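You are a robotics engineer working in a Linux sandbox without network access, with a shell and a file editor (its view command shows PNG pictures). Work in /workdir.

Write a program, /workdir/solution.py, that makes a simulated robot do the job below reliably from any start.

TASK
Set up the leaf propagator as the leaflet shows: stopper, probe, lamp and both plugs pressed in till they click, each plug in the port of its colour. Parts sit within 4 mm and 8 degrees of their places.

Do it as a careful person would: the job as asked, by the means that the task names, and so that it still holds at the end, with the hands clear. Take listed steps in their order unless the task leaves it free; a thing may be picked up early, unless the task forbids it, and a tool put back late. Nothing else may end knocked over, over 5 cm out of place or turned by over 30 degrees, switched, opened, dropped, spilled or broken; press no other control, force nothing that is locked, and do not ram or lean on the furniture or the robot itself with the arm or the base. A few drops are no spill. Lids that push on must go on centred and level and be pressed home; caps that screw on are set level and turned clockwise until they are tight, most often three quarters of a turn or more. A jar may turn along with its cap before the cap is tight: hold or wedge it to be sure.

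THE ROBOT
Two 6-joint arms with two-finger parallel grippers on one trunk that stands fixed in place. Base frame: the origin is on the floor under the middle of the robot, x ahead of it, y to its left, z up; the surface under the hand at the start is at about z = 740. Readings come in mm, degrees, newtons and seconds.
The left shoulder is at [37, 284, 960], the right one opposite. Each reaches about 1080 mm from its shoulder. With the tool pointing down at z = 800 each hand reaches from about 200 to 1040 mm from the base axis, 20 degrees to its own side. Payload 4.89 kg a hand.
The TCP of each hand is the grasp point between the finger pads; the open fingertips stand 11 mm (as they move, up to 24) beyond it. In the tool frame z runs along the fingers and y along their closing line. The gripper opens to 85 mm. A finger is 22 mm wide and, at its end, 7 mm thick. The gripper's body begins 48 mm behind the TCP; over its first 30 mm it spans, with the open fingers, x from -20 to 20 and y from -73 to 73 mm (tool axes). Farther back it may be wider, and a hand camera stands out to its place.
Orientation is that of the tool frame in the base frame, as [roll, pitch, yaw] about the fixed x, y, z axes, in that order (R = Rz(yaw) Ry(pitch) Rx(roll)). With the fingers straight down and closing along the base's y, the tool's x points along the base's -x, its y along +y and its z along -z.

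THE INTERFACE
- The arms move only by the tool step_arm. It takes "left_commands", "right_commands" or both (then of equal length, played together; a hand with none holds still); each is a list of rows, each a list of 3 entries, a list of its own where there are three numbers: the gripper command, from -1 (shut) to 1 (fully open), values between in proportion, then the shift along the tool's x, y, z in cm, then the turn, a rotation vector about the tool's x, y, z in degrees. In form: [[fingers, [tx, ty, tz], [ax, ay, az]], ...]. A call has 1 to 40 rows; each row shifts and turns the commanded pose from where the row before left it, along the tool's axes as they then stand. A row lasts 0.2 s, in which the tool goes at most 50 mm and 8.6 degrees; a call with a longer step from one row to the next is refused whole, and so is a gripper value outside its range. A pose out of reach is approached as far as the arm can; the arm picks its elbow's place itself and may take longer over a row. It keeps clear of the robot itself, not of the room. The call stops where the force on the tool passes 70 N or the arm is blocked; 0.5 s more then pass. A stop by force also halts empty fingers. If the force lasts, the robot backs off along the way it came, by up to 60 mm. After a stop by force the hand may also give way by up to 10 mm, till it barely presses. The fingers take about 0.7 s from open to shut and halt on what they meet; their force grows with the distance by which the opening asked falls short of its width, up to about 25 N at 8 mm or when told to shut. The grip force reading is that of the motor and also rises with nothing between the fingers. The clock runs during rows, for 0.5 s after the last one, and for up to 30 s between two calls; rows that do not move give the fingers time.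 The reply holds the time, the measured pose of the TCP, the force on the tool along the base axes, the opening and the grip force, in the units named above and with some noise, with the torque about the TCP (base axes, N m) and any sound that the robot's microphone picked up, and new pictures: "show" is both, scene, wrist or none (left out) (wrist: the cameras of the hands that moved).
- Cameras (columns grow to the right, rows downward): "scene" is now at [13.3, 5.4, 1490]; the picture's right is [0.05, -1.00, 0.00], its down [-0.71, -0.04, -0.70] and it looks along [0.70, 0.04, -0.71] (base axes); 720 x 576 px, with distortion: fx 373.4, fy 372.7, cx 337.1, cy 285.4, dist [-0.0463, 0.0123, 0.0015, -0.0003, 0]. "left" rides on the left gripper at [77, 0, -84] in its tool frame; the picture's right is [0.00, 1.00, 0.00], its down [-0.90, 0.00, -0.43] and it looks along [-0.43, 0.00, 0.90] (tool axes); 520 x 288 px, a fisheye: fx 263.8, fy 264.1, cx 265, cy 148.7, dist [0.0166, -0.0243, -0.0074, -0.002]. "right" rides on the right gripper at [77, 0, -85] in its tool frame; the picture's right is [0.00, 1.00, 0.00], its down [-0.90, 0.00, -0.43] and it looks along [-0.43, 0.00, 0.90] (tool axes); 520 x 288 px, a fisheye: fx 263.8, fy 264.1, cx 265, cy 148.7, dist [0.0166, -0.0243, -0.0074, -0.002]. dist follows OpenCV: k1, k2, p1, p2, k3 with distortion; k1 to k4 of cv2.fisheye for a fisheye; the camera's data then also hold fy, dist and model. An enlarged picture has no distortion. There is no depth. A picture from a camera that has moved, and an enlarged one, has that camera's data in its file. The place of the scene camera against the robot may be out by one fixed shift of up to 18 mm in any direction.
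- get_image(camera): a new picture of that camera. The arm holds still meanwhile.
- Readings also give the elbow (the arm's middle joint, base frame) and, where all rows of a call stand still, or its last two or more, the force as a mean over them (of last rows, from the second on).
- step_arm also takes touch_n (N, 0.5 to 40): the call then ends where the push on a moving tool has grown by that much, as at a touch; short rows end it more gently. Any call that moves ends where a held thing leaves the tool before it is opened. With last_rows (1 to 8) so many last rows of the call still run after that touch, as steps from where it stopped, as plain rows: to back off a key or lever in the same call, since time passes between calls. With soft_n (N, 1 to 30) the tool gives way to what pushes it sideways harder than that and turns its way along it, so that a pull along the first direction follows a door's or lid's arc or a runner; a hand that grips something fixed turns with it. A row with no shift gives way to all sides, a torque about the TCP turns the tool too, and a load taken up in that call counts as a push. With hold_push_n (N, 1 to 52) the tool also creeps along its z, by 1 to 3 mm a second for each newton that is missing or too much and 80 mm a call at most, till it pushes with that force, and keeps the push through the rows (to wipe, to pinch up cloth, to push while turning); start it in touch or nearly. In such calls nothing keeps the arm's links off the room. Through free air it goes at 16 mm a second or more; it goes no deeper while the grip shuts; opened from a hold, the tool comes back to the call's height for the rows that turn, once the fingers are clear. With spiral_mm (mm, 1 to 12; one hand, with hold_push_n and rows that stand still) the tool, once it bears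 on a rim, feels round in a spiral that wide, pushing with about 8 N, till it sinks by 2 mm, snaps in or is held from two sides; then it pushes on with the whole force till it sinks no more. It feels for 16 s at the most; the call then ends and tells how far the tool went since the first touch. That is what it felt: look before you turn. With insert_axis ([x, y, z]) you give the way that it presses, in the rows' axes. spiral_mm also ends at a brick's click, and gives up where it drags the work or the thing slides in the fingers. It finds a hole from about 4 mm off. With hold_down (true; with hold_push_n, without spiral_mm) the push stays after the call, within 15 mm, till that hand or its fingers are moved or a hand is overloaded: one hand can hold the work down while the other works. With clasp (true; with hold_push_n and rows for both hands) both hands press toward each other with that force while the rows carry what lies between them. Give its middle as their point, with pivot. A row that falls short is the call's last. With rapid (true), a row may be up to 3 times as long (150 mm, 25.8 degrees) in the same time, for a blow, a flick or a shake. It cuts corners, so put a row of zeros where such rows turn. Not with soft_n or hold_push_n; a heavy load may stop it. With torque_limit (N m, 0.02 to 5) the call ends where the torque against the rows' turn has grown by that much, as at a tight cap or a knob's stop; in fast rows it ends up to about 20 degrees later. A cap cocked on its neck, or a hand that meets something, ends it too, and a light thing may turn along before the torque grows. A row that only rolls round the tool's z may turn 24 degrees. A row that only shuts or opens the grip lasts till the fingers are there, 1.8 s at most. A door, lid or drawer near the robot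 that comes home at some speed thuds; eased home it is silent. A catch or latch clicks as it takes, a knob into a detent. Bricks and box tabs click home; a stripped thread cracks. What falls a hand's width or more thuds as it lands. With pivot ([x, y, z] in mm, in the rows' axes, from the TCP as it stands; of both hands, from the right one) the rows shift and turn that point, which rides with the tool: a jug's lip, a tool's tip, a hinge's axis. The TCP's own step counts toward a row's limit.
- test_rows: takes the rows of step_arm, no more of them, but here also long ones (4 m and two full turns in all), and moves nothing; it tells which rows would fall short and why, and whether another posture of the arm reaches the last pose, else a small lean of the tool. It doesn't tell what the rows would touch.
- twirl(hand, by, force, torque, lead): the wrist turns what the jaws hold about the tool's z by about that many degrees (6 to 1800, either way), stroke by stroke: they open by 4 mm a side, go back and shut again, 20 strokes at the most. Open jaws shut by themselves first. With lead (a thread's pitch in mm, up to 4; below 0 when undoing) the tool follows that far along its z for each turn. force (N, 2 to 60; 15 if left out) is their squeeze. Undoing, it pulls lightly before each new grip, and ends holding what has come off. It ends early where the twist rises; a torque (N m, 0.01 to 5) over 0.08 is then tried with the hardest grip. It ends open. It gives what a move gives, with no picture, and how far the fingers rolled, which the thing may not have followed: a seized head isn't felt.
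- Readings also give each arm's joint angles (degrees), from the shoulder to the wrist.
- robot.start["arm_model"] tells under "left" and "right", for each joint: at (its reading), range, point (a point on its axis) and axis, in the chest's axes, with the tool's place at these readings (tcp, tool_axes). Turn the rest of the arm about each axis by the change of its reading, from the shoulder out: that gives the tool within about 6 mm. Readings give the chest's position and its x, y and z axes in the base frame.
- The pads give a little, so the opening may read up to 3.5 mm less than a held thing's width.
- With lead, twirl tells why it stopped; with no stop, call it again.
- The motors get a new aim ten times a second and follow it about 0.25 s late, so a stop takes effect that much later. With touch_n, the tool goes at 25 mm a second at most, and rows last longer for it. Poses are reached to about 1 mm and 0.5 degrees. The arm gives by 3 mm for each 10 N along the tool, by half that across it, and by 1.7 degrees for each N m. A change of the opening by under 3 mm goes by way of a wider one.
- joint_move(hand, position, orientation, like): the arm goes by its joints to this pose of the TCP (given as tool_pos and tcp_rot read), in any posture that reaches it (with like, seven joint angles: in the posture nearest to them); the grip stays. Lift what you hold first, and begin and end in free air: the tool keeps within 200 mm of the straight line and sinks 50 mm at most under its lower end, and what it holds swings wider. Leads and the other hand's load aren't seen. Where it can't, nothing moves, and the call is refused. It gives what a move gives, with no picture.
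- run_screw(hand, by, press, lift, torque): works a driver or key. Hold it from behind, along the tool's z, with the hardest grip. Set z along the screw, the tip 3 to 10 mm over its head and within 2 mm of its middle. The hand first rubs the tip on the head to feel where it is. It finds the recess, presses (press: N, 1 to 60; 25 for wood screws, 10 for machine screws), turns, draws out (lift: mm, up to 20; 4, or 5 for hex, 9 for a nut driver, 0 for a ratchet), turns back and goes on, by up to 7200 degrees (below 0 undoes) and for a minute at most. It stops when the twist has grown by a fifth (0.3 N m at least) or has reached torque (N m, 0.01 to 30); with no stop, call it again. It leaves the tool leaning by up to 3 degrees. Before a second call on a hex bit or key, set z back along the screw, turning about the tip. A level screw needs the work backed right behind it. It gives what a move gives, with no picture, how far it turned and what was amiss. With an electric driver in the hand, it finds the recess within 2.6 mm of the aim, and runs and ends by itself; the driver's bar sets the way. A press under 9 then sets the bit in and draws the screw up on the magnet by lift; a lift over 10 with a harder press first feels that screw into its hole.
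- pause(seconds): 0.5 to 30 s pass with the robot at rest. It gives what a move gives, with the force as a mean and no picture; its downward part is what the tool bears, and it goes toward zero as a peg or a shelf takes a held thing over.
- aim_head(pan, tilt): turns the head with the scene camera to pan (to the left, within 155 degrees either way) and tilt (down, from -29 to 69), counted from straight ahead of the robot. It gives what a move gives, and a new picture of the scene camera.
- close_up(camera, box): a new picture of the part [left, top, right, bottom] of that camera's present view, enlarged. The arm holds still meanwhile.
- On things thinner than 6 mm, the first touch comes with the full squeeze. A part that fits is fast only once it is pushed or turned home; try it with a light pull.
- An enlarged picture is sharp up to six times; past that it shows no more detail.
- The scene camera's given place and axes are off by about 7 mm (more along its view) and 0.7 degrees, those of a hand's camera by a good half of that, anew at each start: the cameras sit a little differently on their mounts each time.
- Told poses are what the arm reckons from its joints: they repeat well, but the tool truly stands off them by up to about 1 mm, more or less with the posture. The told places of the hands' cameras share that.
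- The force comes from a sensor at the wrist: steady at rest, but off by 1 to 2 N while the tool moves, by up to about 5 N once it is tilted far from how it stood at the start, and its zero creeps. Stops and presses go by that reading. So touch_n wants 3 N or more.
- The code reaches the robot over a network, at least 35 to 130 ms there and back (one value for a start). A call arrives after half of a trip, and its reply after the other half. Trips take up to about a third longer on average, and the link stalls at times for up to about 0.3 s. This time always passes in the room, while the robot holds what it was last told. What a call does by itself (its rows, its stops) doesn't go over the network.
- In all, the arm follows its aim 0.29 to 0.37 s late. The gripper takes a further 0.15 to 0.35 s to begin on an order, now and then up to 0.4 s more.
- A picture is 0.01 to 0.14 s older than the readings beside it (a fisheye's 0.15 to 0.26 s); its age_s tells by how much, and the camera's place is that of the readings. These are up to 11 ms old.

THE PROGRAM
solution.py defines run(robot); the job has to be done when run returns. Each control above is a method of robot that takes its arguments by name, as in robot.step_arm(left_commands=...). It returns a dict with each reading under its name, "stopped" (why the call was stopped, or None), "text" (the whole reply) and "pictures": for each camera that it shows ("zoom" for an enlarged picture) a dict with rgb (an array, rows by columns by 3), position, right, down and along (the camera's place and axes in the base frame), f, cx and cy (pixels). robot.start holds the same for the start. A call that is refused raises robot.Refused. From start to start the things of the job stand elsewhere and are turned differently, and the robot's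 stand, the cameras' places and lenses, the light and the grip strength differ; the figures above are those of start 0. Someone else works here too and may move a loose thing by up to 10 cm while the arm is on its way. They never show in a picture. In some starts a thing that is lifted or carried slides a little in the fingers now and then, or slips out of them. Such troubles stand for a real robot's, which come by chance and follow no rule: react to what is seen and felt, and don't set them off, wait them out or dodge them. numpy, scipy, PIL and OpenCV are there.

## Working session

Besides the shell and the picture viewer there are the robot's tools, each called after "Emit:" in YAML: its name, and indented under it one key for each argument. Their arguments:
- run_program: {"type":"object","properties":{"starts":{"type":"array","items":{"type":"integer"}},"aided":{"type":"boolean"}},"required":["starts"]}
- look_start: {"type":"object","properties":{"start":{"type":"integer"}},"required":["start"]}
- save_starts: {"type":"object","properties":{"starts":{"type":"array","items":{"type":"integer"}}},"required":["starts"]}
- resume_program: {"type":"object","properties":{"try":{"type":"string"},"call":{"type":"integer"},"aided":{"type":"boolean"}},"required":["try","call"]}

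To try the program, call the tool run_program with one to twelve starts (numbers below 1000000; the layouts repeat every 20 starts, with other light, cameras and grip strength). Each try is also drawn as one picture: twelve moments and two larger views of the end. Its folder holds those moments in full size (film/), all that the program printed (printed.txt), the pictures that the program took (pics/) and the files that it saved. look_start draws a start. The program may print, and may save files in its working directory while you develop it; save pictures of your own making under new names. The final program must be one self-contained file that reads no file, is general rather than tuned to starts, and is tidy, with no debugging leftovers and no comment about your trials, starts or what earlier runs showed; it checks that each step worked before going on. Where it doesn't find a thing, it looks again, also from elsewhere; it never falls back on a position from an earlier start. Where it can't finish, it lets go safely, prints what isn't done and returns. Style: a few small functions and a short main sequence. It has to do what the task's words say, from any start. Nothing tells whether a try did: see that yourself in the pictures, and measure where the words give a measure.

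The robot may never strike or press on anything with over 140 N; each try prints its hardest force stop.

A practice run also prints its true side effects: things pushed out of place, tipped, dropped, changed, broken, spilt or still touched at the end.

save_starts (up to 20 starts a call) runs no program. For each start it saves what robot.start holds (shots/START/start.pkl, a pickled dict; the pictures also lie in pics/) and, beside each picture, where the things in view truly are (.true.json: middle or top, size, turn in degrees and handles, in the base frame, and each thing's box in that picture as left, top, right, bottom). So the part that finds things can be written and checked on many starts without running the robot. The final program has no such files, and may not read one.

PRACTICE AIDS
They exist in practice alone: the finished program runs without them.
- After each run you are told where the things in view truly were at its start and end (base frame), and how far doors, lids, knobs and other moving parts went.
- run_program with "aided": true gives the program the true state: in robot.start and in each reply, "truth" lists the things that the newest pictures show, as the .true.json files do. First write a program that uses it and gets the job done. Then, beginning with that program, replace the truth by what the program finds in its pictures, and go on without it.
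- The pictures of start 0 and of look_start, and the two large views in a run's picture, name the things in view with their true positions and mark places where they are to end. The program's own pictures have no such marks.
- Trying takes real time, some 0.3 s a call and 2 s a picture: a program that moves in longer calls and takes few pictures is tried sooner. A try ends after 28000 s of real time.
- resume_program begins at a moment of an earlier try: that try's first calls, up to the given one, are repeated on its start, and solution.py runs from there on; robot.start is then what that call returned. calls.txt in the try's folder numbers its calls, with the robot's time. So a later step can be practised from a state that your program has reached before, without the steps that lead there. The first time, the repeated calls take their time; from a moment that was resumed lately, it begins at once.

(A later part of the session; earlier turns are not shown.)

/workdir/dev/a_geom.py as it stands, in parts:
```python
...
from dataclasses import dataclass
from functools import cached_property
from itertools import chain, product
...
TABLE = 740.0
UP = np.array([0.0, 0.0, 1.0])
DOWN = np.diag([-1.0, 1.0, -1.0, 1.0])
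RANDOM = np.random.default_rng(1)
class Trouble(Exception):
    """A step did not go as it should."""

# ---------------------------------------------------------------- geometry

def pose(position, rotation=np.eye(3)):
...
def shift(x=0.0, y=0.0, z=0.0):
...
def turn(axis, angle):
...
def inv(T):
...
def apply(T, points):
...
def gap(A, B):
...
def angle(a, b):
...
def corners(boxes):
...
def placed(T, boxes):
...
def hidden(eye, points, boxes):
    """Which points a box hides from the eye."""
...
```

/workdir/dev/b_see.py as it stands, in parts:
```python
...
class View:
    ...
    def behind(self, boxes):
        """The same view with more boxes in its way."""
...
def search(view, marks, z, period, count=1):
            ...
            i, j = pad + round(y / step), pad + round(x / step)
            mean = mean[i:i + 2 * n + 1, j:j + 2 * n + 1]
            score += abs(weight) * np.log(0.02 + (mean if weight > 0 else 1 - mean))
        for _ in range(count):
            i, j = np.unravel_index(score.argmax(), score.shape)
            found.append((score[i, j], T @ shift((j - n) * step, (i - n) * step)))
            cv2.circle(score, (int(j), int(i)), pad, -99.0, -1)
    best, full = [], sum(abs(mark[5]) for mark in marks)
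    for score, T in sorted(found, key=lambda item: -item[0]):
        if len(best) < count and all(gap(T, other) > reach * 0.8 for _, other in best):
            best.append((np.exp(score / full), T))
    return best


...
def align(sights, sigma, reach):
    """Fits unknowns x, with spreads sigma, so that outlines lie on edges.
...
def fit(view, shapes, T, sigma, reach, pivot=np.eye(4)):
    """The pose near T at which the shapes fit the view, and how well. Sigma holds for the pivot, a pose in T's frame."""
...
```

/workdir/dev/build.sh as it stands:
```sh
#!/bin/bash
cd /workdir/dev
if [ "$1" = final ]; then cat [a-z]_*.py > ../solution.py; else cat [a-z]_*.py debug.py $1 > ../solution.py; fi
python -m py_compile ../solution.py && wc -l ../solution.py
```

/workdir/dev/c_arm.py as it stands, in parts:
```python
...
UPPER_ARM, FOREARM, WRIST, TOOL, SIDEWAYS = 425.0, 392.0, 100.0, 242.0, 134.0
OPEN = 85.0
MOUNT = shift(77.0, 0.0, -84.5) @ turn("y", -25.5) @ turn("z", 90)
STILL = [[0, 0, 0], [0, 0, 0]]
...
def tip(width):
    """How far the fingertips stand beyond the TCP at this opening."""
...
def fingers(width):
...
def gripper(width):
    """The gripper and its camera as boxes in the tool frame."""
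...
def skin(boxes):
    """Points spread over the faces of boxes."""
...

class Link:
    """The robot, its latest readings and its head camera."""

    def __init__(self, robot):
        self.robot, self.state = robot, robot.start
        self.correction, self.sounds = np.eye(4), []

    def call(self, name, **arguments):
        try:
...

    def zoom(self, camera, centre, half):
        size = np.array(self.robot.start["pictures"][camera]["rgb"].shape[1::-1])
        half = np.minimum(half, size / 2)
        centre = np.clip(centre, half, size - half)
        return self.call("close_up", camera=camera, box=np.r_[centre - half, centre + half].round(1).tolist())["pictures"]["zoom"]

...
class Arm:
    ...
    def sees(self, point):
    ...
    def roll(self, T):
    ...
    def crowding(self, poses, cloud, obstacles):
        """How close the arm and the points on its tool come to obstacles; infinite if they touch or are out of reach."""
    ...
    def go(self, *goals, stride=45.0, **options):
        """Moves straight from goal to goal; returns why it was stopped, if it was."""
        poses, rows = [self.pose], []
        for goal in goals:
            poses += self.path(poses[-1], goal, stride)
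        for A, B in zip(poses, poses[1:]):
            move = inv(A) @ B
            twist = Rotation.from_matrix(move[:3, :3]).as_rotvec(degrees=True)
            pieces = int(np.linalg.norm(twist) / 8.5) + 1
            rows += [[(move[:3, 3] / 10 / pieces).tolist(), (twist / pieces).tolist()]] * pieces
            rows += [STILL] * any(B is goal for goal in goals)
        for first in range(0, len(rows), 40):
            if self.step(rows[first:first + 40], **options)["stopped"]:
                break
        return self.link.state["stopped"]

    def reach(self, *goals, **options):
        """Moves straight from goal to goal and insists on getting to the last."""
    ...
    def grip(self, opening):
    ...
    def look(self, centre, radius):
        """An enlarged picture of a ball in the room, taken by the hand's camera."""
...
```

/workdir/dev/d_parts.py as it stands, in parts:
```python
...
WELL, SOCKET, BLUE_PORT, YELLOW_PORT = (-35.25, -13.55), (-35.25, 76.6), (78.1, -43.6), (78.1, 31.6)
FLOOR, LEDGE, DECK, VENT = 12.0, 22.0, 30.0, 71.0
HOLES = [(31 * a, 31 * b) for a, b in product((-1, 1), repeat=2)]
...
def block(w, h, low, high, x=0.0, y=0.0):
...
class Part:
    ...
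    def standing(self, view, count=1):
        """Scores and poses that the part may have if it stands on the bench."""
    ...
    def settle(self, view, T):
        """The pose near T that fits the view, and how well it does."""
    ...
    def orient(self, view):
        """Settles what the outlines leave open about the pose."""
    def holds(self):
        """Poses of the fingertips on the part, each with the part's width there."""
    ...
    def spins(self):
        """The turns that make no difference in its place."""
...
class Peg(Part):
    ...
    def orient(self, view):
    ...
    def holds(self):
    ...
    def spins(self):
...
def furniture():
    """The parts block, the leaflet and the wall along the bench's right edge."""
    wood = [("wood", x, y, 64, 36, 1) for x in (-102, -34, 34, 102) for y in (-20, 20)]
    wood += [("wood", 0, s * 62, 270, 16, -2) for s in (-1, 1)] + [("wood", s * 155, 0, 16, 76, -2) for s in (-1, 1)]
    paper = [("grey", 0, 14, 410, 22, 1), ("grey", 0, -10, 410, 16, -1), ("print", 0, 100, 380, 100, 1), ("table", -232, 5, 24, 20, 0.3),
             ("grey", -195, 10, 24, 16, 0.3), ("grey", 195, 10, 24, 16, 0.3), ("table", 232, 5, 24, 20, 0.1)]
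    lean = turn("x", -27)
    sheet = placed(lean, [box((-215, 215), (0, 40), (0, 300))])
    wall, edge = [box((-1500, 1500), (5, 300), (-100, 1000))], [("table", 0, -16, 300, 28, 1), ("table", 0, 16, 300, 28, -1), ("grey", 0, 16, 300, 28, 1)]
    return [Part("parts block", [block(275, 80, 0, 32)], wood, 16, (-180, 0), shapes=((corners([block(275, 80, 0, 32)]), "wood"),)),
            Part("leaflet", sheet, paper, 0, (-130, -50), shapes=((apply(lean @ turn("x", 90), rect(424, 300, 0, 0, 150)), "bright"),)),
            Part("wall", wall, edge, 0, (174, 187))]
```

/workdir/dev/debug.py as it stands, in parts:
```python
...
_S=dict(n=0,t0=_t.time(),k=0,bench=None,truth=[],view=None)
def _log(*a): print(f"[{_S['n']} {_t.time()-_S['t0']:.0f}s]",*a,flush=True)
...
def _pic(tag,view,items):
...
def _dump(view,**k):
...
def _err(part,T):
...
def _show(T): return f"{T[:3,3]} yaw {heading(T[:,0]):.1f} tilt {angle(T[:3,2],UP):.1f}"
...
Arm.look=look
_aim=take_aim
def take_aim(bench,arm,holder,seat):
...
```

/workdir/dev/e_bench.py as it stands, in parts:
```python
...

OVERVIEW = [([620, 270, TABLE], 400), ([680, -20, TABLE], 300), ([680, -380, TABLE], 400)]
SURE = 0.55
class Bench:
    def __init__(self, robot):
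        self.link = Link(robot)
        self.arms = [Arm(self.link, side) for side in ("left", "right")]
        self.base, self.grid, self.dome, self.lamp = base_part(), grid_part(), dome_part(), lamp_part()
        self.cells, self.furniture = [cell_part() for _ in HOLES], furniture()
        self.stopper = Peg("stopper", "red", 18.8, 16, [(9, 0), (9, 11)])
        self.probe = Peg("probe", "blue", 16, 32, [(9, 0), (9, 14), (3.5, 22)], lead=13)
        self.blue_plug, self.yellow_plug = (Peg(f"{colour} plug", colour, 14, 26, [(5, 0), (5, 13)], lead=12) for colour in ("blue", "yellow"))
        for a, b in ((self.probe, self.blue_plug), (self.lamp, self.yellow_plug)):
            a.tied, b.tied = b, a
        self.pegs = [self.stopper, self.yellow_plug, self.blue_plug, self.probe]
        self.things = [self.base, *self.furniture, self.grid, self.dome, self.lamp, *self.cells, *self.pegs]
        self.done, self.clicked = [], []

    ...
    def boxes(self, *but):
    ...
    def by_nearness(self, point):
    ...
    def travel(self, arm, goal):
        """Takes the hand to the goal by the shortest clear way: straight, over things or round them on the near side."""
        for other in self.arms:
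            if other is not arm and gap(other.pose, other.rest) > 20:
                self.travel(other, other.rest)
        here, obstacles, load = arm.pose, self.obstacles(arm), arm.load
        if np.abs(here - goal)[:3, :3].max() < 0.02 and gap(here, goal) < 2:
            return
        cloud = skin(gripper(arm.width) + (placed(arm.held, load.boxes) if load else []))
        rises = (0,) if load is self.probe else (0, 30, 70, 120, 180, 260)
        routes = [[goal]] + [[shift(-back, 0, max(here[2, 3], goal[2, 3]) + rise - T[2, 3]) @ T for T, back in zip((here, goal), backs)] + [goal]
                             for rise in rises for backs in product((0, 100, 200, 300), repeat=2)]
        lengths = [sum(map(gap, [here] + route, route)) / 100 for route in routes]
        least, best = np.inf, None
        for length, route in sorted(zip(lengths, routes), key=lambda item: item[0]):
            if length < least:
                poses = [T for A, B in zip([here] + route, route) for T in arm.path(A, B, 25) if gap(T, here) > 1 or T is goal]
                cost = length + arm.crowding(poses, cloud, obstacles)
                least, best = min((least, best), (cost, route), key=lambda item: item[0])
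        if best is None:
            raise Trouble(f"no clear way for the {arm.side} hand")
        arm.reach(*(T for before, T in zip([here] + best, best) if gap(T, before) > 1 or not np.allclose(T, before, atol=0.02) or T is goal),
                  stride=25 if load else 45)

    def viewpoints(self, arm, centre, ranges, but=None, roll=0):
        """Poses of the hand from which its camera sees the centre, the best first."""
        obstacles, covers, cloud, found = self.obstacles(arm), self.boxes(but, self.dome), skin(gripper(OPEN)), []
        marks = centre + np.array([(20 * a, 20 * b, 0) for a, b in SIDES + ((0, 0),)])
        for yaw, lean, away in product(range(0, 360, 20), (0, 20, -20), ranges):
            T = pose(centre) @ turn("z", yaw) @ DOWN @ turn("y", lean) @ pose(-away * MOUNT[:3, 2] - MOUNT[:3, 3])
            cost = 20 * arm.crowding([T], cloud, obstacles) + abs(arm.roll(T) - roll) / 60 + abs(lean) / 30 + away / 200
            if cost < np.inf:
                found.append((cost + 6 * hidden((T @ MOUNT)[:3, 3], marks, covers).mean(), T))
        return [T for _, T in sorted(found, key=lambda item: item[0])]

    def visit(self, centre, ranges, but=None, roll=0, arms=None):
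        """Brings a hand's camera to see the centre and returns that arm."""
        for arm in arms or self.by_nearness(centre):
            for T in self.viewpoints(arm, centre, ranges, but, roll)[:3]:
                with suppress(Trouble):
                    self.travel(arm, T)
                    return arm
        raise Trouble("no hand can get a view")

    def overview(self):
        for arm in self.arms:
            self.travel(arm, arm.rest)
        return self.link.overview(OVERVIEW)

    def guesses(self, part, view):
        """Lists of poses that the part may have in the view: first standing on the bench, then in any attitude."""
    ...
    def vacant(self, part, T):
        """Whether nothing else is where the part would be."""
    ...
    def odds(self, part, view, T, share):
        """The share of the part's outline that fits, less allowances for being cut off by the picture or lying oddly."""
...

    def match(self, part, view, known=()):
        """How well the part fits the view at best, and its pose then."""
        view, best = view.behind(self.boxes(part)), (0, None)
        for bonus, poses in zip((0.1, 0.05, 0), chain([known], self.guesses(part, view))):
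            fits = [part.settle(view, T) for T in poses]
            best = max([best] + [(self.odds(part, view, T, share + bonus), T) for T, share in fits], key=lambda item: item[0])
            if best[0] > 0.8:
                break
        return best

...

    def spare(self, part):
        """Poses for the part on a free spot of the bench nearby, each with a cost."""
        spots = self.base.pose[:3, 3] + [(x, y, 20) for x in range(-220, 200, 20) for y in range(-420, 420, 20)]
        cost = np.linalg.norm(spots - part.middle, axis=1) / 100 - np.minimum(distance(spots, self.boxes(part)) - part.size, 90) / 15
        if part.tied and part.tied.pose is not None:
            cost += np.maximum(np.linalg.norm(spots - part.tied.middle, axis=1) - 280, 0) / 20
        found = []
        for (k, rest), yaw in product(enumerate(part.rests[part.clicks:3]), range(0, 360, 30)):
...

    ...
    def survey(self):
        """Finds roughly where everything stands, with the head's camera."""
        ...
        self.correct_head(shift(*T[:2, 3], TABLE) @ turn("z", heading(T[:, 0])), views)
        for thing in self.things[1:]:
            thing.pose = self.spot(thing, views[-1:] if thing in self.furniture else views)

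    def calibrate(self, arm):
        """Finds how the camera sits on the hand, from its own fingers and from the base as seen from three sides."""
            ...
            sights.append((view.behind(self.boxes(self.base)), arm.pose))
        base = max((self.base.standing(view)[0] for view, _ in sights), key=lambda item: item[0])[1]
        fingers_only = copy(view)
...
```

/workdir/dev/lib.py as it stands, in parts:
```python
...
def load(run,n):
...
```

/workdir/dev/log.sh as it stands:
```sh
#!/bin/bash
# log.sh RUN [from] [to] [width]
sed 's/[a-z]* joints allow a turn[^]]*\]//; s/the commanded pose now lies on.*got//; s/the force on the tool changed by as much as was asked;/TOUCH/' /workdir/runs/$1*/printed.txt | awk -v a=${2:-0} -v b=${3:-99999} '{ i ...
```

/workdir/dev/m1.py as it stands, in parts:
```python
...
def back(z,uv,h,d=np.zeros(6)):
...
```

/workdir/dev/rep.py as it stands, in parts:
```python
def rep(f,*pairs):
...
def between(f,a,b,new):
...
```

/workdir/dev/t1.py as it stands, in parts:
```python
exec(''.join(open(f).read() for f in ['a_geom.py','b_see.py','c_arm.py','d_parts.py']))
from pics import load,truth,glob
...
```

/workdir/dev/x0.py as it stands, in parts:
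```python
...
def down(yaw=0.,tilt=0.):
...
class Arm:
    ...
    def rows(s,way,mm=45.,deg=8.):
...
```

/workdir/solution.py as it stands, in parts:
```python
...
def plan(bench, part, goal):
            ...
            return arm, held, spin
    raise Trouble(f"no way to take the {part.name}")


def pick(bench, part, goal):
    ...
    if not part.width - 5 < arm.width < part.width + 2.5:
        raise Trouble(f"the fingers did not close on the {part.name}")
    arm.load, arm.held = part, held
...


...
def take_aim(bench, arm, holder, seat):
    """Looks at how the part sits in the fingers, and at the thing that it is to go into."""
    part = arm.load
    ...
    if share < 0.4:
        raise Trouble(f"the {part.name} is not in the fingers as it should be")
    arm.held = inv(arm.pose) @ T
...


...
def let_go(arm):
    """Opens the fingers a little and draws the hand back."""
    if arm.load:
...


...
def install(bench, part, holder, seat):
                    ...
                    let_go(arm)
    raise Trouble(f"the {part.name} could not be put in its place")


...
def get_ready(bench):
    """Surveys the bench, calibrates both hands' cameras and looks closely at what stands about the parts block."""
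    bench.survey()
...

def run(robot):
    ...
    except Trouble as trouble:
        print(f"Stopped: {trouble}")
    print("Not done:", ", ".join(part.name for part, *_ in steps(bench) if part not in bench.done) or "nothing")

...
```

```bash
cd /workdir/dev; export OMP_NUM_THREADS=1; python - <<'E'
from rep import *
rep('d_parts.py','lean = turn("x", -27)','lean = turn("x", -30)')
rep('e_bench.py','([680, -380, TABLE], 400)]','([680, -340, TABLE], 420)]','self.done, self.clicked = [], []','self.done, self.clicked, self.views = [], [], []',
'''        return self.link.overview(OVERVIEW)
''','''        self.views = self.link.overview(OVERVIEW)
        return self.views
''','rises = (0,) if load is self.probe else','rises = (0, 30) if load in self.pegs and load.tied else')
between('e_bench.py','    def match(','    def spare(','''    def matches(self, part, view, known=()):
        """How well the part fits the view in each of its likely poses, the best first."""
        view, found = view.behind(self.boxes(part)), []
        for bonus, poses in zip((0.1, 0.05, 0), chain([known], self.guesses(part, view))):
            found += [(self.odds(part, view, T, share + bonus), T) for T, share in (part.settle(view, T) for T in poses)]
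            if any(odds > 0.8 for odds, _ in found):
                break
        return ranked(found)

    def recognise(self, part, view, least):
        """Sets the part's pose to the one that fits the view best; tells whether any does."""
        share, T = self.matches(part, view, [part.pose])[0]
        if share >= least:
            part.pose = T
            part.orient(view)
        return share >= least

    def check(self, arm, part):
        """Looks at the part from where the hand is, closely and if need be more widely; tells whether it is there."""
        if self.recognise(part, arm.look(part.middle, part.size + 20), SURE):
            return True
        return (self.recognise(part, arm.look(part.middle, part.size + 120), 0.35)
                and self.recognise(part, arm.look(part.middle, part.size + 20), SURE))

    def spot(self, part, views):
        """Up to three places where the part may be in wide views, the likeliest first."""
        found = [(score, T) for view in views for score, T in part.standing(view, 5 if part in self.cells else 1)
                 if not part.paint or score > 0.25 and self.vacant(part, T)]
        places = []
        for score, T in ranked(found or [item for view in views for item in self.matches(part, view) if item[0] > 0.3]):
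            if all(gap(T, other) > 2 * part.size for other in places):
                places.append(T)
        return places[:3]

    def traces(self, part):
        """Poses at which to look for the part: the last known one, then what wider and wider looks suggest."""
        near = next(thing.middle for thing in (part, self.furniture[0], self.base) if thing.pose is not None) * [1, 1, 0] + (TABLE + 20) * UP
        yield from self.spot(part, self.views)[:2] if part.pose is None else [part.pose]
        sweep = [self.base.pose[:3, 3] + [x, y, 0] for x, y in product((170, 0, -170), (-440, -220, 0, 220, 440))]
        for k, centre in enumerate([near, near] + sorted(sweep, key=lambda spot: np.linalg.norm(spot - near))):
            with suppress(Trouble):
                yield from self.spot(part, [self.visit(centre, (340, 420), part, 100 * (-1) ** k).look(centre, 190)])[:2]
            if k == 0:
                yield from self.spot(part, self.overview())

    def find(self, part):
        """Finds the part's pose with a hand's camera."""
        if part.pose is not None and any(arm.sees(part.middle) and self.check(arm, part) for arm in self.arms):
            return
        for part.pose in self.traces(part):
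            with suppress(Trouble):
                if self.check(self.visit(part.middle, (190 + part.size, 260 + part.size), part), part):
                    return
        part.pose = None
        raise Trouble(f"the {part.name} is nowhere to be seen")

''')
rep('e_bench.py','''        for thing in self.things[1:]:
            thing.pose = self.spot(thing, views[-1:] if thing in self.furniture else views)
''','''        for thing in [*self.furniture, self.grid, self.dome, self.lamp, *self.cells]:
            thing.pose = next(iter(self.spot(thing, views[-1:] if thing in self.furniture else views)), None)
        for thing in self.furniture[:2]:
            thing.pose = thing.settle(views[-1], thing.pose)[0]
''','''                least, best = min((least, best), (cost, route), key=lambda item: item[0])
''','''                least, best = min((least, best), (cost, route), key=first)
''','sorted(zip(lengths, routes), key=lambda item: item[0])','sorted(zip(lengths, routes), key=first)',
'sorted(found, key=lambda item: item[0])','sorted(found, key=first)','for view, _ in sights), key=lambda item: item[0])','for view, _ in sights), key=first)')
rep('b_see.py','sorted(found, key=lambda item: -item[0])','ranked(found)')
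rep('a_geom.py','''# ---------------------------------------------------------------- geometry
''','''def first(item):
    return item[0]


def ranked(scored):
    return sorted(scored, key=first, reverse=True)


# ---------------------------------------------------------------- geometry
''')
rep('c_arm.py','''        for first in range(0, len(rows), 40):
            if self.step(rows[first:first + 40], **options)''','''        for k in range(0, len(rows), 40):
            if self.step(rows[k:k + 40], **options)''')
E
cat > f_job.py <<'E'
# ---------------------------------------------------------------- the job

@dataclass
class Plan:
    """Which arm takes a part, how the part then sits in its hand, its width there, the opening before, and where it goes."""
    arm: Arm
    held: np.ndarray
    width: float
    opening: float
    goal: np.ndarray


def lean(T):
    return angle(T[:3, 2], -UP)


def grasps(bench, arm, part):
    """The arm's clear ways of taking the part: cost, the part's pose in the hand, its width there and the opening before."""
    obstacles, covers = bench.obstacles(arm, part), bench.boxes(part)
    for (tips, width), slack in product(part.holds(), (20, 7)):
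        held = inv(tips @ shift(z=-tip(width)))
        T = part.pose @ inv(held)
        if lean(T) < 62:
            cost = arm.crowding([T, T @ shift(z=-30), T @ shift(z=-HOVER), shift(z=part.depth + 30) @ T], hand(width + slack), obstacles)
            cost += 3 * hidden((T @ shift(z=-HOVER) @ MOUNT)[:3, 3], part.middle[None], covers)[0]
            if cost < np.inf:
                yield cost + lean(T) / 20 + abs(arm.roll(T)) / 300 + 50 / slack, held, width, width + slack


def plan(bench, part, goals):
    """The plan that takes the part to one of the goals (each with a cost) with the most room, or None."""
    options = []
    for rank, arm in enumerate(bench.by_nearness(part.middle)):
        for (cost, held, *widths), (extra, goal) in product(grasps(bench, arm, part), goals):
            A, B = part.pose @ inv(held), goal @ inv(held)
            if lean(B) < 68:
                twist = np.arccos(np.clip((np.trace(goal[:3, :3].T @ part.pose[:3, :3]) - 1) / 2, -1, 1))
                cost += extra + 2 * rank + twist / 2 + lean(B) / 20 + (abs(arm.roll(B)) + 2 * abs(arm.roll(B) - arm.roll(A))) / 300
                options.append((cost + RANDOM.uniform(0, 0.2), Plan(arm, held, *widths, goal)))
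    least, best, obstacles = np.inf, None, {arm: bench.obstacles(arm, part) for arm in bench.arms}
    for cost, way in sorted(options, key=first)[:1500]:
        if cost < least:
            T = way.goal @ inv(way.held)
            cost += way.arm.crowding([T, T @ shift(z=-60), shift(z=part.depth + 30) @ T], hand(way.width + 9), obstacles[way.arm])
            least, best = min((least, best), (cost, way), key=first)
    return best


def confirm(bench, arm, part):
    """Makes sure that the part is still where it was seen, and refines its pose."""
    T, share = part.settle(arm.look(part.middle, part.size + 20).behind(bench.boxes(part)), part.pose)
    if share < 0.45 or np.linalg.norm(apply(T @ inv(part.pose), part.middle) - part.middle) > 6:
        raise Trouble(f"the {part.name} is not where it was")
    part.pose = T


def pick(bench, part, way):
    """Takes the part and lifts it."""
    arm = way.arm

    def grasp(short=0):
        return part.pose @ inv(way.held) @ shift(z=-short)

    arm.grip(way.opening)
    bench.travel(arm, grasp(HOVER))
    confirm(bench, arm, part)
    try:
        arm.reach(grasp(40))
        arm.reach(grasp(), stride=10, touch_n=6)
        confirm(bench, arm, part)
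        if gap(arm.pose, grasp()) > 2:
            arm.reach(grasp(), stride=2, touch_n=6)
        x, _, z = (inv(arm.pose) @ grasp())[:3, 3]
        arm.grip(0)
        if not way.width - 5 < arm.width < way.width + 2.5:
            raise Trouble(f"the fingers did not close on the {part.name}")
    except Trouble:
        let_go(arm)
        raise
    arm.load, arm.held = part, shift(x, 0, z) @ way.held
    arm.reach(shift(z=part.depth + 30) @ arm.pose, stride=8)


def take_aim(bench, arm, holder, target):
    """Looks at how the part sits in the fingers, and at the thing that it is to go into."""
    part, pinch = arm.load, shift(z=tip(arm.width) - 10)
    middle = apply(arm.pose @ arm.held @ inv(part.pose), part.middle)
    view, found = arm.look((apply(target, part.depth * UP * (not part.clicks)) + middle) / 2, part.size + 35), []
    for x, z, a in product((0, -5, 5), (0, -5, 5, 10), (0, -12, 12)):
        held = pinch @ shift(x, 0, z) @ turn("y", a) @ inv(pinch) @ arm.held
        T, share = fit(view, part.shapes, arm.pose @ held, [2, 0.5, 2, 0.5, 3, 0.5], 4, inv(held) @ pinch)
        found.append((share - 0.15 * bool(found), T))
        if found[0][0] > 0.75:
            break
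    share, T = max(found, key=first)
    if share < 0.4:
        raise Trouble(f"the {part.name} is not in the fingers as it should be")
    arm.held = inv(arm.pose) @ T
    if holder:
        T, share = fit(view.behind(bench.boxes(holder) + placed(T, part.boxes)), holder.shapes, holder.pose, [1.5, 1.5, 0.3, 0.1, 0.1, 0.5], 2.5)
        if share > 0.4:
            holder.pose = T


def push(arm, force, **options):
    """Pushes straight down."""
    arm.step([STILL] * 5, hold_push_n=force, insert_axis=(-arm.pose[2, :3]).tolist(), **options)


def insert(bench, arm, holder, goal):
    """Puts the held part into its place on the holder, presses it till it clicks if it is to, and lets go."""
    part, seat, link = arm.load, inv(holder.pose) @ goal, bench.link

    def over(height):
        return shift(z=height) @ holder.pose @ seat @ inv(arm.held)

    bench.travel(arm, over(part.depth + 30))
    for attempt in range(3):
        arm.reach(over(part.depth + 15), stride=10)
        take_aim(bench, arm, holder, holder.pose @ seat)
        arm.reach(over(part.depth + 5), stride=10)
        link.sounds.clear()
        arm.go(over(-3), stride=2, touch_n=4)
        if arm.holding and not link.heard("snap") and (part.clicks or arm.pose[2, 3] > over(2)[2, 3]):
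            push(arm, 25 if part.clicks else 8, spiral_mm=4)
        if not arm.holding:
            break
        if link.heard("snap") or arm.pose[2, 3] < over(2 + attempt)[2, 3]:
            bench.clicked += [part] * link.heard("snap")
            return let_go(arm)
        arm.reach(shift(z=over(part.depth + 15)[2, 3] - arm.pose[2, 3]) @ arm.pose, stride=10)
    raise Trouble(f"the {part.name} did not go in")


def set_down(bench, arm, goal):
    """Lowers the held part till it touches, at the goal if there is a way there, and lets go."""
    with suppress(Trouble):
        bench.travel(arm, shift(z=arm.load.depth + 30) @ goal @ inv(arm.held))
        arm.reach(shift(z=arm.load.depth + 10) @ goal @ inv(arm.held), stride=10)
    if arm.holding:
        arm.go(shift(z=TABLE - arm.pose[2, 3]) @ arm.pose, stride=3, touch_n=4)
    let_go(arm)


def let_go(arm):
    """Opens the fingers a little and draws the hand back."""
    if arm.load:
        arm.load.pose = arm.pose @ arm.held
        if not arm.holding:
            arm.load.pose[2, 3] = TABLE
    arm.load = None
    arm.grip(max(arm.opening, arm.width + 9))
    arm.go(arm.pose @ shift(z=-60), stride=10)


def press_home(bench, part):
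    """Presses on top of a part that stands in its place, with the shut fingers."""
    top = apply(part.pose, corners(part.boxes)[:, 2].max() * UP)
    arm = bench.by_nearness(top)[0]
    poses = [pose(top + (tip(0) + 10) * UP) @ turn("z", yaw) @ DOWN for yaw in range(0, 360, 30)]
    above = min(poses, key=lambda T: arm.crowding([shift(z=-12) @ T], hand(0), bench.obstacles(arm, part)) + abs(arm.roll(T)) / 100)
    arm.grip(0)
    bench.travel(arm, above)
    if arm.go(shift(z=-16) @ above, stride=2, touch_n=4):
        push(arm, 25)
        bench.clicked.append(part)
    arm.reach(shift(z=30) @ above)


def in_place(part, goal):
    tilt, twist = angle(part.pose[:3, 2], UP), angle(goal[:3, 0], part.pose[:3, 0])
    return gap(part.pose, goal) < 3 and tilt < min(np.degrees(3 / part.size) + 1, 7) and (twist < 4 or isinstance(part, Peg))


def carry(bench, part, holder, goals):
    """Takes the part to one of its places or, if it lies too awkwardly for that, lays it out anew."""
    direct = plan(bench, part, [(0, goal) for goal in goals])
    way = direct or plan(bench, part, bench.spare(part))
    if not way:
        raise Trouble(f"no way to take the {part.name}")
    try:
        pick(bench, part, way)
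        if direct:
            insert(bench, way.arm, holder, way.goal)
    finally:
        if way.arm.load:
            set_down(bench, way.arm, part.pose if direct else way.goal)


def install(bench, part, holder, seats):
    """Puts a part in one of its seats, and tries again until it is heard to click or seen to be there."""
    for _ in range(8):
        goals = [holder.pose @ seat @ turn("z", spin) for seat in seats for spin in part.spins()
                 if all(gap(holder.pose @ seat, other.pose) > 10 for other in bench.done if other.name == part.name)]
        try:
            bench.find(part)
            if not any(in_place(part, goal) for goal in goals):
                carry(bench, part, holder, goals)
            elif part.clicks:
                press_home(bench, part)
            else:
                return bench.done.append(part)
        except Trouble as trouble:
            print(f"Trying again: {trouble}")
        if part in bench.clicked:
            return bench.done.append(part)
    raise Trouble(f"the {part.name} could not be put in its place")


def steps(bench):
    """Each part, the thing that it goes on and its seats there, in the leaflet's order."""
    return [(bench.grid, bench.base, [shift(*WELL, FLOOR)]),
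            *((cell, bench.grid, [shift(*hole) for hole in HOLES]) for cell in bench.cells),
            (bench.dome, bench.base, [shift(*WELL, LEDGE)]),
            (bench.stopper, bench.dome, [shift(-40, 0, VENT)]),
            (bench.probe, bench.dome, [shift(40, 0, VENT)]),
            (bench.lamp, bench.base, [shift(*SOCKET, DECK)]),
            (bench.blue_plug, bench.base, [shift(*BLUE_PORT, DECK)]),
            (bench.yellow_plug, bench.base, [shift(*YELLOW_PORT, DECK)])]


def get_ready(bench):
    """Surveys the bench, calibrates both hands' cameras and looks closely at what stands about the parts block."""
    bench.survey()
    for arm in bench.arms:
        bench.calibrate(arm)
    for part in [bench.lamp, *bench.pegs]:
        with suppress(Trouble):
            bench.find(part)


def run(robot):
    bench = Bench(robot)
    try:
        get_ready(bench)
        for step in steps(bench):
            install(bench, *step)
    except Trouble as trouble:
        print(f"Stopped: {trouble}")
    for arm in bench.arms:
        with suppress(Trouble):
            bench.travel(arm, arm.rest)
    print("Not done:", ", ".join(part.name for part, *_ in steps(bench) if part not in bench.done) or "nothing")


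E
python - <<'E'
from rep import *
rep('a_geom.py','from functools import cached_property','from functools import cache, cached_property')
rep('c_arm.py','OPEN = 85.0\n','OPEN, HOVER = 85.0, 80.0\n','''class Link:''','''@cache
def hand(width):
    return skin(gripper(width))


class Link:''','''    def zoom(self''','''    def heard(self, sound):
        return any(sound in line for line in self.sounds)

    def zoom(self''')
rep('e_bench.py','self.boxes(but, self.dome), skin(gripper(OPEN)), []','self.boxes(but, self.dome), hand(OPEN), []',
'''            for T in self.viewpoints(arm, centre, ranges, but, roll)[:3]:
''','''            for T in self.viewpoints(arm, centre, ranges, but, roll)[:3]:
''')
between('debug.py','_aim=take_aim','_cal=','''def _share(v,shapes,T): return align([(v,shapes,lambda x:inv(v.pose)@T)],[1],.6)[1][0]
_aim=take_aim
def take_aim(bench,arm,holder,target):
    h,P=arm.held,holder.pose; part=arm.load
    try: _aim(bench,arm,holder,target)
    finally:
        v=_S['view']; _dump(v,part=bench.things.index(part),held0=h,holder=bench.things.index(holder),holder0=P); d=arm.held@inv(h); T=arm.pose@arm.held
        w=v.behind(bench.boxes(holder)+placed(T,part.boxes))
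        _log('aim',part.name,f'{_share(v,part.shapes,T):.2f}','held moved',arm.held[:3,3]-h[:3,3],Rotation.from_matrix(d[:3,:3]).as_rotvec(degrees=True),f'holder {_share(w,holder.shapes,holder.pose):.2f} moved',holder.pose[:3,3]-P[:3,3],_err(part,T))
        _pic('aim '+part.name,v,[(T,part.shapes,v),(holder.pose,holder.shapes,w)])
_conf=confirm
def confirm(bench,arm,part):
    P=part.pose
    try: _conf(bench,arm,part)
    finally:
        v=_S['view']; Q=part.pose; part.pose=P; _dump(v,part=bench.things.index(part)); part.pose=Q; w=v.behind(bench.boxes(part))
        _log('confirm',part.name,f'{_share(w,part.shapes,Q):.2f}','moved',Q[:3,3]-P[:3,3],f'tilt {angle(Q[:3,2],UP):.0f}',_err(part,Q)); _pic('confirm '+part.name,v,[(Q,part.shapes,w)])
_plan=plan
def plan(bench,part,goals):
    r=_plan(bench,part,goals)
    if r: g=part.pose@inv(r.held); e=r.goal@inv(r.held); _log('plan',part.name,r.arm.side,f'roll {r.arm.roll(g):.0f}>{r.arm.roll(e):.0f} lean {lean(g):.0f}>{lean(e):.0f} open {r.opening}',_show(r.goal))
    else: _log('plan',part.name,None)
    return r
''')
E
./build.sh; cat > /tmp/x2.py <<'E'
_gr=get_ready
def get_ready(bench):
    _gr(bench); _p.dump([t.pose for t in bench.things],open('poses.pkl','wb')); raise Trouble('dev stop')
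E
./build.sh /tmp/x2.py; python -m pyflakes ../solution.py 2>/dev/null | head
```

```text
1316 ../solution.py
1319 ../solution.py
```

```bash
cd /workdir/dev; ./build.sh
```

```text
1316 ../solution.py
```

Emit:
run_program:
  starts: [13,0]
  aided: true

```text
start 13: the program ran to its end; ended at 917 s after 455 calls; force stops 0; side effects: none; picture: runs/017_start13/film.png
truly, at the start (base frame, mm): cell grid middle [678.0, 230.0, 750.0], turned 176.0 degrees; leaf cutting cell middle [641.0, 423.0, 765.0], turned -16.0 degrees; leaf cutting cell middle [560.0, 265.0, 765.0], turned 88.0 degrees; leaf cutting cell middle [355.0, 359.0, 765.0], turned 168.0 degrees; leaf cutting cell middle [438.0, 130.0, 765.0], turned -7.0 degrees; clear dome middle [850.0, 413.0, 780.0], turned 69.0 degrees; vent stopper middle [726.0, -382.0, 774.0], turned -94.0 degrees; blue probe middle [629.0, -372.0, 748.0], turned -97.0 degrees; grow lamp middle [670.0, -147.0, 835.0], turned -94.0 degrees; yellow plug middle [704.0, -220.0, 779.0], turned -94.0 degrees; blue plug middle [695.0, -340.0, 779.0], turned -89.0 degrees; probe lead middle [590.0, -317.0, 757.0]; parts block middle [713.0, -263.0, 756.0], turned -94.0 degrees; propagator leaflet middle [883.0, -297.0, 873.0], turned -88.0 degrees; propagator base middle [598.0, 35.0, 755.0], turned -90.0 degrees; lamp lead middle [617.0, -186.0, 755.0]
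truly, at the end (base frame, mm): cell grid middle [585.0, 71.0, 762.0], turned -180.0 degrees; leaf cutting cell middle [553.0, 40.0, 777.0], turned 0.0 degrees; leaf cutting cell middle [615.0, 103.0, 777.0], turned 90.0 degrees; leaf cutting cell middle [616.0, 39.0, 777.0], turned -180.0 degrees; leaf cutting cell middle [554.0, 103.0, 777.0], turned 0.0 degrees; clear dome middle [585.0, 69.0, 802.0], turned -90.0 degrees; vent stopper middle [585.0, 109.0, 835.0], turned -89.0 degrees; blue probe middle [585.0, 29.0, 839.0], turned -171.0 degrees; grow lamp middle [617.0, 70.0, 835.0], turned -90.0 degrees; yellow plug middle [705.0, -219.0, 779.0], turned -94.0 degrees; blue plug middle [555.0, -43.0, 777.0], turned -158.0 degrees
ight 31 {'touch_n': 4} [ 695.4 -221.2  805.5] F [ 0.2  1.3 -0.2] w 14.0 | stopped in row 10 (right hand): the force on the tool changed by as much as was asked; the commanded pose now lies on the row's line, as far along as the tool got
[432 2242s] right 1  [ 695.4 -221.2  805.5] F [ 0.9  1.5 -1.4] w 22.8 | 
[433 2248s] right 8  [ 678.8 -228.   863.6] F [ 1.   1.3 -1.7] w 22.8 | 
Trying again: the yellow plug is not in the fingers as it should be
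[435 2250s] see yellow plug True 0.93 [ 701.5 -219.4  774.1] yaw 169.9 tilt 2.4 true [704.0, -219.0, 779.0] yaw -94.0 tilt 0 err [-2.3 -0.3  1.6]
[435 2262s] plan yellow plug right roll -15>-41 lean 18>20 open 34 [630.  -42.2 769.9] yaw -149.9 tilt 0.0
[436 2278s] right 1  [ 678.8 -228.   863.5] F [ 0.6  1.4 -1.7] w 33.6 | 
[437 2280s] right 2  [ 672.7 -229.7  880.5] F [ 0.4  1.  -1.5] w 33.6 | 
[439 2283s] confirm yellow plug 0.94 moved [ 0.2  0.3 -0.1] tilt 2 true [704.0, -219.0, 779.0] yaw -94.0 tilt 0 err [-2.  -0.   1.6]
[440 2285s] right 2  [ 682.8 -225.7  843.6] F [-0.3  1.8 -1.4] w 33.6 | 
[441 2289s] right 6 {'touch_n': 6} [ 694.9 -221.4  805.5] F [-0.5  1.4 -0.7] w 33.6 | 
[443 2292s] confirm yellow plug 0.89 moved [-0.9 -0.3  0.2] tilt 3 true [704.0, -219.0, 779.0] yaw -94.0 tilt 0 err [-2.9 -0.3  1.8]
[444 2298s] right 1  [ 694.9 -221.5  805.7] F [-0.2  2.  -0.5] w 14.0 | 
[445 2308s] right 7  [ 694.7 -221.4  848. ] F [ 0.   2.4 -1.5] w 14.0 | 
[446 2316s] right 9  [626.9 -48.1 843.2] F [-0.4  1.5 -1.7] w 14.0 | 
[447 2320s] right 3  [625.8 -49.1 829.4] F [ 0.5  0.8 -2. ] w 14.0 | 
[449 2326s] aim yellow plug 0.24 held moved [0. 0. 0.] [0. 0. 0.] holder 0.45 moved [0. 0. 0.] true [632.0, -41.0, 803.0] yaw -49.0 tilt 2 err [-2.4 -1.5  2. ]
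[450 2347s] right 13  [ 693.5 -221.6  848.1] F [ 0.1  1.4 -1.4] w 14.0 | 
[451 2353s] right 3  [ 695.2 -221.7  828.3] F [ 0.3  2.2 -1.7] w 14.0 | 
[452 2366s] right 31 {'touch_n': 4} [ 695.4 -221.7  805.5] F [ 0.1  1.9 -0.4] w 14.0 | stopped in row 10 (right hand): the force on the tool changed by as much as was asked; the commanded pose now lies on the row's line, as far along as the tool got
[453 2371s] right 1  [ 695.4 -221.7  805.5] F [-0.2  1.5 -1.1] w 22.8 | 
[454 2375s] right 8  [ 678.3 -227.9  863.1] F [ 0.4  1.5 -1.7] w 22.8 | 
Trying again: the yellow plug is not in the fingers as it should be
Stopped: the yellow plug could not be put in its place
[455 2378s] right 10  [ 559.8 -358.3 1190.5] F [ 0.2  1.4 -1.8] w 22.8 | 
Not done: yellow plug
[455 2378s] end

start 0: the program ran to its end; ended at 708 s after 376 calls; force stops 0; side effects: none; picture: runs/017_start0/film.png
truly, at the start (base frame, mm): cell grid middle [982.0, 94.0, 750.0], turned 12.0 degrees; leaf cutting cell middle [612.0, 371.0, 765.0], turned 25.0 degrees; leaf cutting cell middle [573.0, 86.0, 765.0], turned 133.0 degrees; leaf cutting cell middle [936.0, 285.0, 765.0], turned 48.0 degrees; leaf cutting cell middle [528.0, 444.0, 765.0], turned 9.0 degrees; clear dome middle [799.0, 420.0, 780.0], turned -5.0 degrees; vent stopper middle [834.0, -408.0, 774.0], turned -67.0 degrees; blue probe middle [739.0, -461.0, 749.0], turned -19.0 degrees; grow lamp middle [677.0, -225.0, 835.0], turned -67.0 degrees; yellow plug middle [740.0, -274.0, 779.0], turned -67.0 degrees; blue plug middle [787.0, -385.0, 779.0], turned -67.0 degrees; lamp lead middle [647.0, -284.0, 755.0]; probe lead middle [667.0, -409.0, 765.0]; parts block middle [768.0, -309.0, 756.0], turned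 -67.0 degrees; propagator base middle [749.0, -15.0, 755.0], turned -90.0 degrees
truly, at the end (base frame, mm): cell grid middle [734.0, 20.0, 762.0], turned 0.0 degrees; leaf cutting cell middle [703.0, 51.0, 777.0], turned 0.0 degrees; leaf cutting cell middle [704.0, -11.0, 777.0], turned 180.0 degrees; leaf cutting cell middle [766.0, 52.0, 777.0], turned 0.0 degrees; leaf cutting cell middle [765.0, -11.0, 777.0], turned 0.0 degrees; clear dome middle [736.0, 19.0, 802.0], turned -90.0 degrees; vent stopper middle [735.0, 59.0, 835.0], turned -61.0 degrees; blue probe middle [736.0, -21.0, 835.0], turned 106.0 degrees; grow lamp middle [670.0, -206.0, 835.0], turned -71.0 degrees; yellow plug middle [730.0, -258.0, 779.0], turned -54.0 degrees; blue plug middle [768.0, -372.0, 779.0], turned -151.0 degrees
35.0] yaw -71.0 tilt 2 err [-2.4  0.1  1.7]
[348 1414s] right 1  [ 716.2 -189.   919.5] F [-0.2  0.5  1.2] w 50.7 | 
[349 1417s] right 8  [ 695.6 -196.1  976.7] F [-0.1  1.1  0.5] w 50.7 | 
Trying again: the lamp is not where it was
[350 1421s] right 7  [ 616.1 -206.2 1021.3] F [-0.2  0.3  0.1] w 50.7 | 
[352 1425s] see lamp True 0.83 [ 725.  -185.2  773.2] yaw -71.2 tilt 1.6 true [670.0, -206.0, 835.0] yaw -71.0 tilt 2 err [-2.1  1.2  1.5]
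[352 1425s] plan lamp right roll -11>22 lean 22>20 open 41.4 [825.6  20.9 770.2] yaw -90.0 tilt 0.0
[353 1428s] right 1  [ 616.3 -206.1 1021.2] F [ 0.2  0.  -0.3] w 41.6 | 
[354 1431s] right 7  [ 688.8 -197.3  994.5] F [-0.1  0.9  0.1] w 41.6 | 
[356 1434s] confirm lamp 0.94 moved [-0.5 -0.7 -0.1] tilt 1 true [670.0, -206.0, 835.0] yaw -71.0 tilt 2 err [-2.3  0.3  1.6]
[357 1436s] right 2  [ 702.4 -194.6  956.5] F [0.  1.  0.9] w 41.6 | 
[358 1439s] right 5 {'touch_n': 6} [ 716.6 -189.4  919.3] F [-0.4  0.2  0.5] w 41.6 | 
[360 1441s] confirm lamp 0.42 moved [0. 0. 0.] tilt 1 true [670.0, -206.0, 835.0] yaw -71.0 tilt 2 err [-2.3  0.3  1.6]
[361 1443s] right 1  [ 716.6 -189.4  919.3] F [0.1 0.3 0.7] w 50.7 | 
[362 1445s] right 8  [ 695.6 -196.   975.1] F [ 0.3  0.7 -0.1] w 50.7 | 
Trying again: the lamp is not where it was
[363 1448s] right 7  [ 615.8 -205.9 1021.8] F [-0.1  0.3  0. ] w 50.7 | 
[365 1450s] see lamp True 0.83 [ 725.8 -185.4  773.4] yaw -71.1 tilt 1.7 true [670.0, -206.0, 835.0] yaw -71.0 tilt 2 err [-1.5  0.9  1.4]
[365 1451s] plan lamp right roll -11>22 lean 22>20 open 41.4 [825.6  20.9 770.2] yaw -90.0 tilt 0.0
[366 1452s] right 1  [ 615.9 -205.9 1021.7] F [0.  0.1 0. ] w 41.6 | 
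[367 1455s] right 7  [ 688.7 -198.   993.6] F [-0.2  0.   0.2] w 41.6 | 
[369 1457s] confirm lamp 0.93 moved [-1.4 -0.6 -0.1] tilt 1 true [670.0, -206.0, 835.0] yaw -71.0 tilt 2 err [-2.6  0.2  1.6]
[370 1458s] right 2  [ 702.2 -194.2  956.7] F [0.2 0.3 1. ] w 41.6 | 
[371 1460s] right 5 {'touch_n': 6} [ 716.4 -190.1  919.7] F [-0.8  0.4  1.2] w 41.6 | 
[373 1463s] confirm lamp 0.38 moved [0. 0. 0.] tilt 1 true [670.0, -206.0, 835.0] yaw -71.0 tilt 2 err [-2.6  0.2  1.6]
[374 1464s] right 1  [ 716.3 -190.1  919.7] F [-0.8  0.5  1. ] w 50.7 | 
[375 1466s] right 8  [ 695.2 -196.4  975.9] F [-0.6 -0.1  0.5] w 50.7 | 
Trying again: the lamp is not where it was
Stopped: the lamp could not be put in its place
[376 1469s] right 8  [ 559.7 -359.6 1190.1] F [0.2 0.6 0.3] w 50.7 | 
Not done: lamp, blue plug, yellow plug
[376 1469s] end
```

```bash
cd /workdir/dev; ls ../runs/017_start13/s*; ./log.sh 017_start13 0 300 200 | grep -Ev '^\[[0-9]+ [0-9]+s\] (left|right) [0-9]+ ..touch_n.: 6' | awk '/install stopper/{f=1} f||/Trying|False|calib/' | head -70
```

```text
../runs/017_start13/s044_grid.pkl
../runs/017_start13/s068_cell.pkl
../runs/017_start13/s105_cell.pkl
../runs/017_start13/s128_cell.pkl
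../runs/017_start13/s151_cell.pkl
../runs/017_start13/s174_dome.pkl
../runs/017_start13/s197_stopper.pkl
../runs/017_start13/s220_probe.pkl
../runs/017_start13/s242_lamp.pkl
../runs/017_start13/s263_blueplug.pkl
../runs/017_start13/s285_yellowplug.pkl
../runs/017_start13/solution.py
[15 104s] calibrated left [-0.6 -0.9  0. ] [598.1  36.2 739.6] yaw -89.5 tilt 0.0 true [598.0, 35.0, 755.0] yaw -90.0 tilt 0 err [ 0.1  1.2 -0.4]
[25 139s] calibrated right [-2.3  2.9 -3.7] [598.1  36.  740. ] yaw -89.8 tilt 0.0 true [598.0, 35.0, 755.0] yaw -90.0 tilt 0 err [0.1 1.  0. ]
[37 188s] see blue plug False 0.02 [ 638.6 -362.7  748.2] yaw -146.5 tilt 92.5 true [695.0, -340.0, 779.0] yaw -89.0 tilt 0 err [-62.4 -25.2 -31.1]
Trying again: the left hand fell short: stopped in row 6 (left hand): TOUCH 
[81 329s] see cell False 0.01 [355.3 358.9 740. ] yaw 78.4 tilt 0.3 true [353.0, 294.0, 765.0] yaw 171.0 tilt 0 err [ 2.2 64.9 -0.5]
[197 725s] === install stopper
[201 739s] see stopper True 0.93 [ 725.1 -380.8  772.5] yaw 143.8 tilt 2.3 true [726.0, -382.0, 774.0] yaw -94.0 tilt 0 err [-0.8  1.1  1. ]
[201 746s] plan stopper right roll -92>-55 lean 2>0 open 38.8 [584.2 111.8 832.9] yaw 150.2 tilt 0.2
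[205 761s] confirm stopper 0.99 moved [ 0.6 -0.5  0. ] tilt 1 true [726.0, -382.0, 774.0] yaw -94.0 tilt 0 err [-0.3  0.6  1. ]
[209 767s] confirm stopper 0.88 moved [0.2 0.  0. ] tilt 1 true [726.0, -382.0, 774.0] yaw -94.0 tilt 0 err [-0.1  0.6  1. ]
[215 791s] aim stopper 0.68 held moved [ 0.5 -0.1 -3. ] [  0.  -11.9   0. ] holder 0.80 moved [-0.   0.5  0. ] true [585.0, 112.0, 861.0] yaw -88.0 tilt 1 err [-0.8 -0.8  3.6]
[217 800s] right 11 {'touch_n': 4} [583.9 118.2 863.5] F [-0.9  1.2  1. ] w 18.8 | stopped in row 9 (right hand): TOUCH 
[218 823s] right 5 {'hold_push_n': 25, 'insert_axis': array([-0.2,  0. ,  1. ]), 'spiral_mm': 4} [582.9 120.  862.8] F [-0.8  1.1  0.6] w 18.8 | the right tool went since the first touch: [-1.2, 1.8, 
[220 828s] === install probe
[223 835s] see probe True 0.89 [ 634.1 -371.1  747.8] yaw 9.7 tilt 78.2 true [629.0, -372.0, 748.0] yaw -97.0 tilt 78 err [0.3 0.3 0.9]
[223 836s] plan probe right roll -18>34 lean 28>50 open 36 [584.5  32.3 832.9] yaw -29.8 tilt 0.2
[227 842s] confirm probe 0.87 moved [-0.9 -0.1 -0.2] tilt 76 true [629.0, -372.0, 748.0] yaw -97.0 tilt 78 err [-0.5  0.2  0.9]
[231 849s] confirm probe 0.90 moved [ 1.4  0.8 -0. ] tilt 77 true [629.0, -372.0, 748.0] yaw -97.0 tilt 78 err [0.9 1.  0.8]
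[237 894s] aim probe 0.75 held moved [-5.6 -0.1  0.5] [  0.1 -10.7   0.1] holder 0.90 moved [-0.7  0.   0.1] true [589.0, 28.0, 875.0] yaw -168.0 tilt 13 err [-1.7  3.  -5.1]
[239 912s] right 16 {'touch_n': 4} [602.8  21.3 892.1] F [-0.1 -0.8  0.2] w 16.0 | stopped in row 8 (right hand): TOUCH 
[240 993s] right 5 {'hold_push_n': 25, 'insert_axis': array([-0.9, -0. ,  0.5]), 'spiral_mm': 4} [603.7  18.5 862.7] F [-0.3  1.5  5.2] w 15.6 | the right tool went since the first touch: [0.5, -2.4, 
[242 1005s] === install lamp
[245 1019s] see lamp True 0.93 [ 730.2 -151.3  773.1] yaw -94.2 tilt 2.2 true [670.0, -147.0, 835.0] yaw -94.0 tilt 2 err [-0.8  0.2  0.6]
[245 1020s] plan lamp right roll 16>28 lean 2>0 open 41.4 [674.6  72.  770. ] yaw -89.4 tilt 0.0
[249 1028s] confirm lamp 0.91 moved [-0.9  0.7 -0. ] tilt 2 true [670.0, -147.0, 835.0] yaw -94.0 tilt 2 err [-1.1  0.8  1.1]
[253 1038s] confirm lamp 0.90 moved [ 0.2 -0.7  0.1] tilt 2 true [670.0, -147.0, 835.0] yaw -94.0 tilt 2 err [-1.4  0.4  0.7]
[259 1085s] aim lamp 0.77 held moved [-0.4  0.   0.7] [-0.  -0.5 -0.1] holder 0.94 moved [-0.8 -0.   0.1] true [619.0, 70.0, 868.0] yaw -90.0 tilt 0 err [-2.5  1.3  1.1]
[261 1113s] right 16 {'touch_n': 4} [677.6  71.4 917.8] F [-2.1 -0.2 -0.9] w 22.0 | heard: snap stopped in row 16 (right hand): TOUCH 
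[263 1119s] === install blue plug
[266 1129s] see blue plug True 0.77 [ 694.1 -337.5  773.6] yaw 112.9 tilt 17.2 true [692.0, -337.0, 781.0] yaw -151.0 tilt 17 err [ 1.   1.1 -1.2]
[266 1137s] plan blue plug right roll 46>70 lean 3>20 open 34 [554.3 -42.4 770. ] yaw 110.3 tilt 0.0
[270 1158s] confirm blue plug 0.94 moved [-0.3 -0.6  0. ] tilt 17 true [692.0, -337.0, 781.0] yaw -151.0 tilt 17 err [ 0.6  0.4 -1.1]
[274 1168s] confirm blue plug 0.64 moved [ 1.9 -1.   0.1] tilt 23 true [692.0, -337.0, 781.0] yaw -151.0 tilt 17 err [ 1.9 -0.2 -1.2]
[280 1218s] aim blue plug 0.56 held moved [-0.8  0.4 -0.5] [ 0.1 -0.7  0.1] holder 0.91 moved [ 0.7 -0.  -0.1] true [556.0, -44.0, 805.0] yaw -156.0 tilt 0 err [-0.4  0.6 -0.4]
[282 1238s] right 12 {'touch_n': 4} [559.5 -49.6 804.9] F [ 1.   0.2 -3.1] w 13.6 | stopped in row 10 (right hand): TOUCH 
[283 1294s] right 5 {'hold_push_n': 25, 'insert_axis': array([-0.3, -0. ,  0.9]), 'spiral_mm': 4} [560.8 -49.6 798.7] F [0.1 0.7 1. ] w 13.6 | the right tool went since the first touch: [1.1, 0.1, -5.
[285 1309s] === install yellow plug
[288 1317s] see yellow plug True 1.00 [ 703.4 -219.   772.6] yaw 170.3 tilt 0.6 true [704.0, -220.0, 779.0] yaw -96.0 tilt 0 err [-0.6  1.   0.1]
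[288 1327s] plan yellow plug right roll -16>-19 lean 19>20 open 34 [630.  -42.2 769.9] yaw -169.9 tilt 0.0
[292 1346s] confirm yellow plug 0.93 moved [-0.6 -0.2  0.2] tilt 1 true [704.0, -220.0, 779.0] yaw -96.0 tilt 0 err [-1.   0.9  0.2]
[296 1354s] confirm yellow plug 0.88 moved [-1.  -0.4  0.5] tilt 2 true [704.0, -220.0, 779.0] yaw -96.0 tilt 0 err [-2.   0.4  0.7]
```

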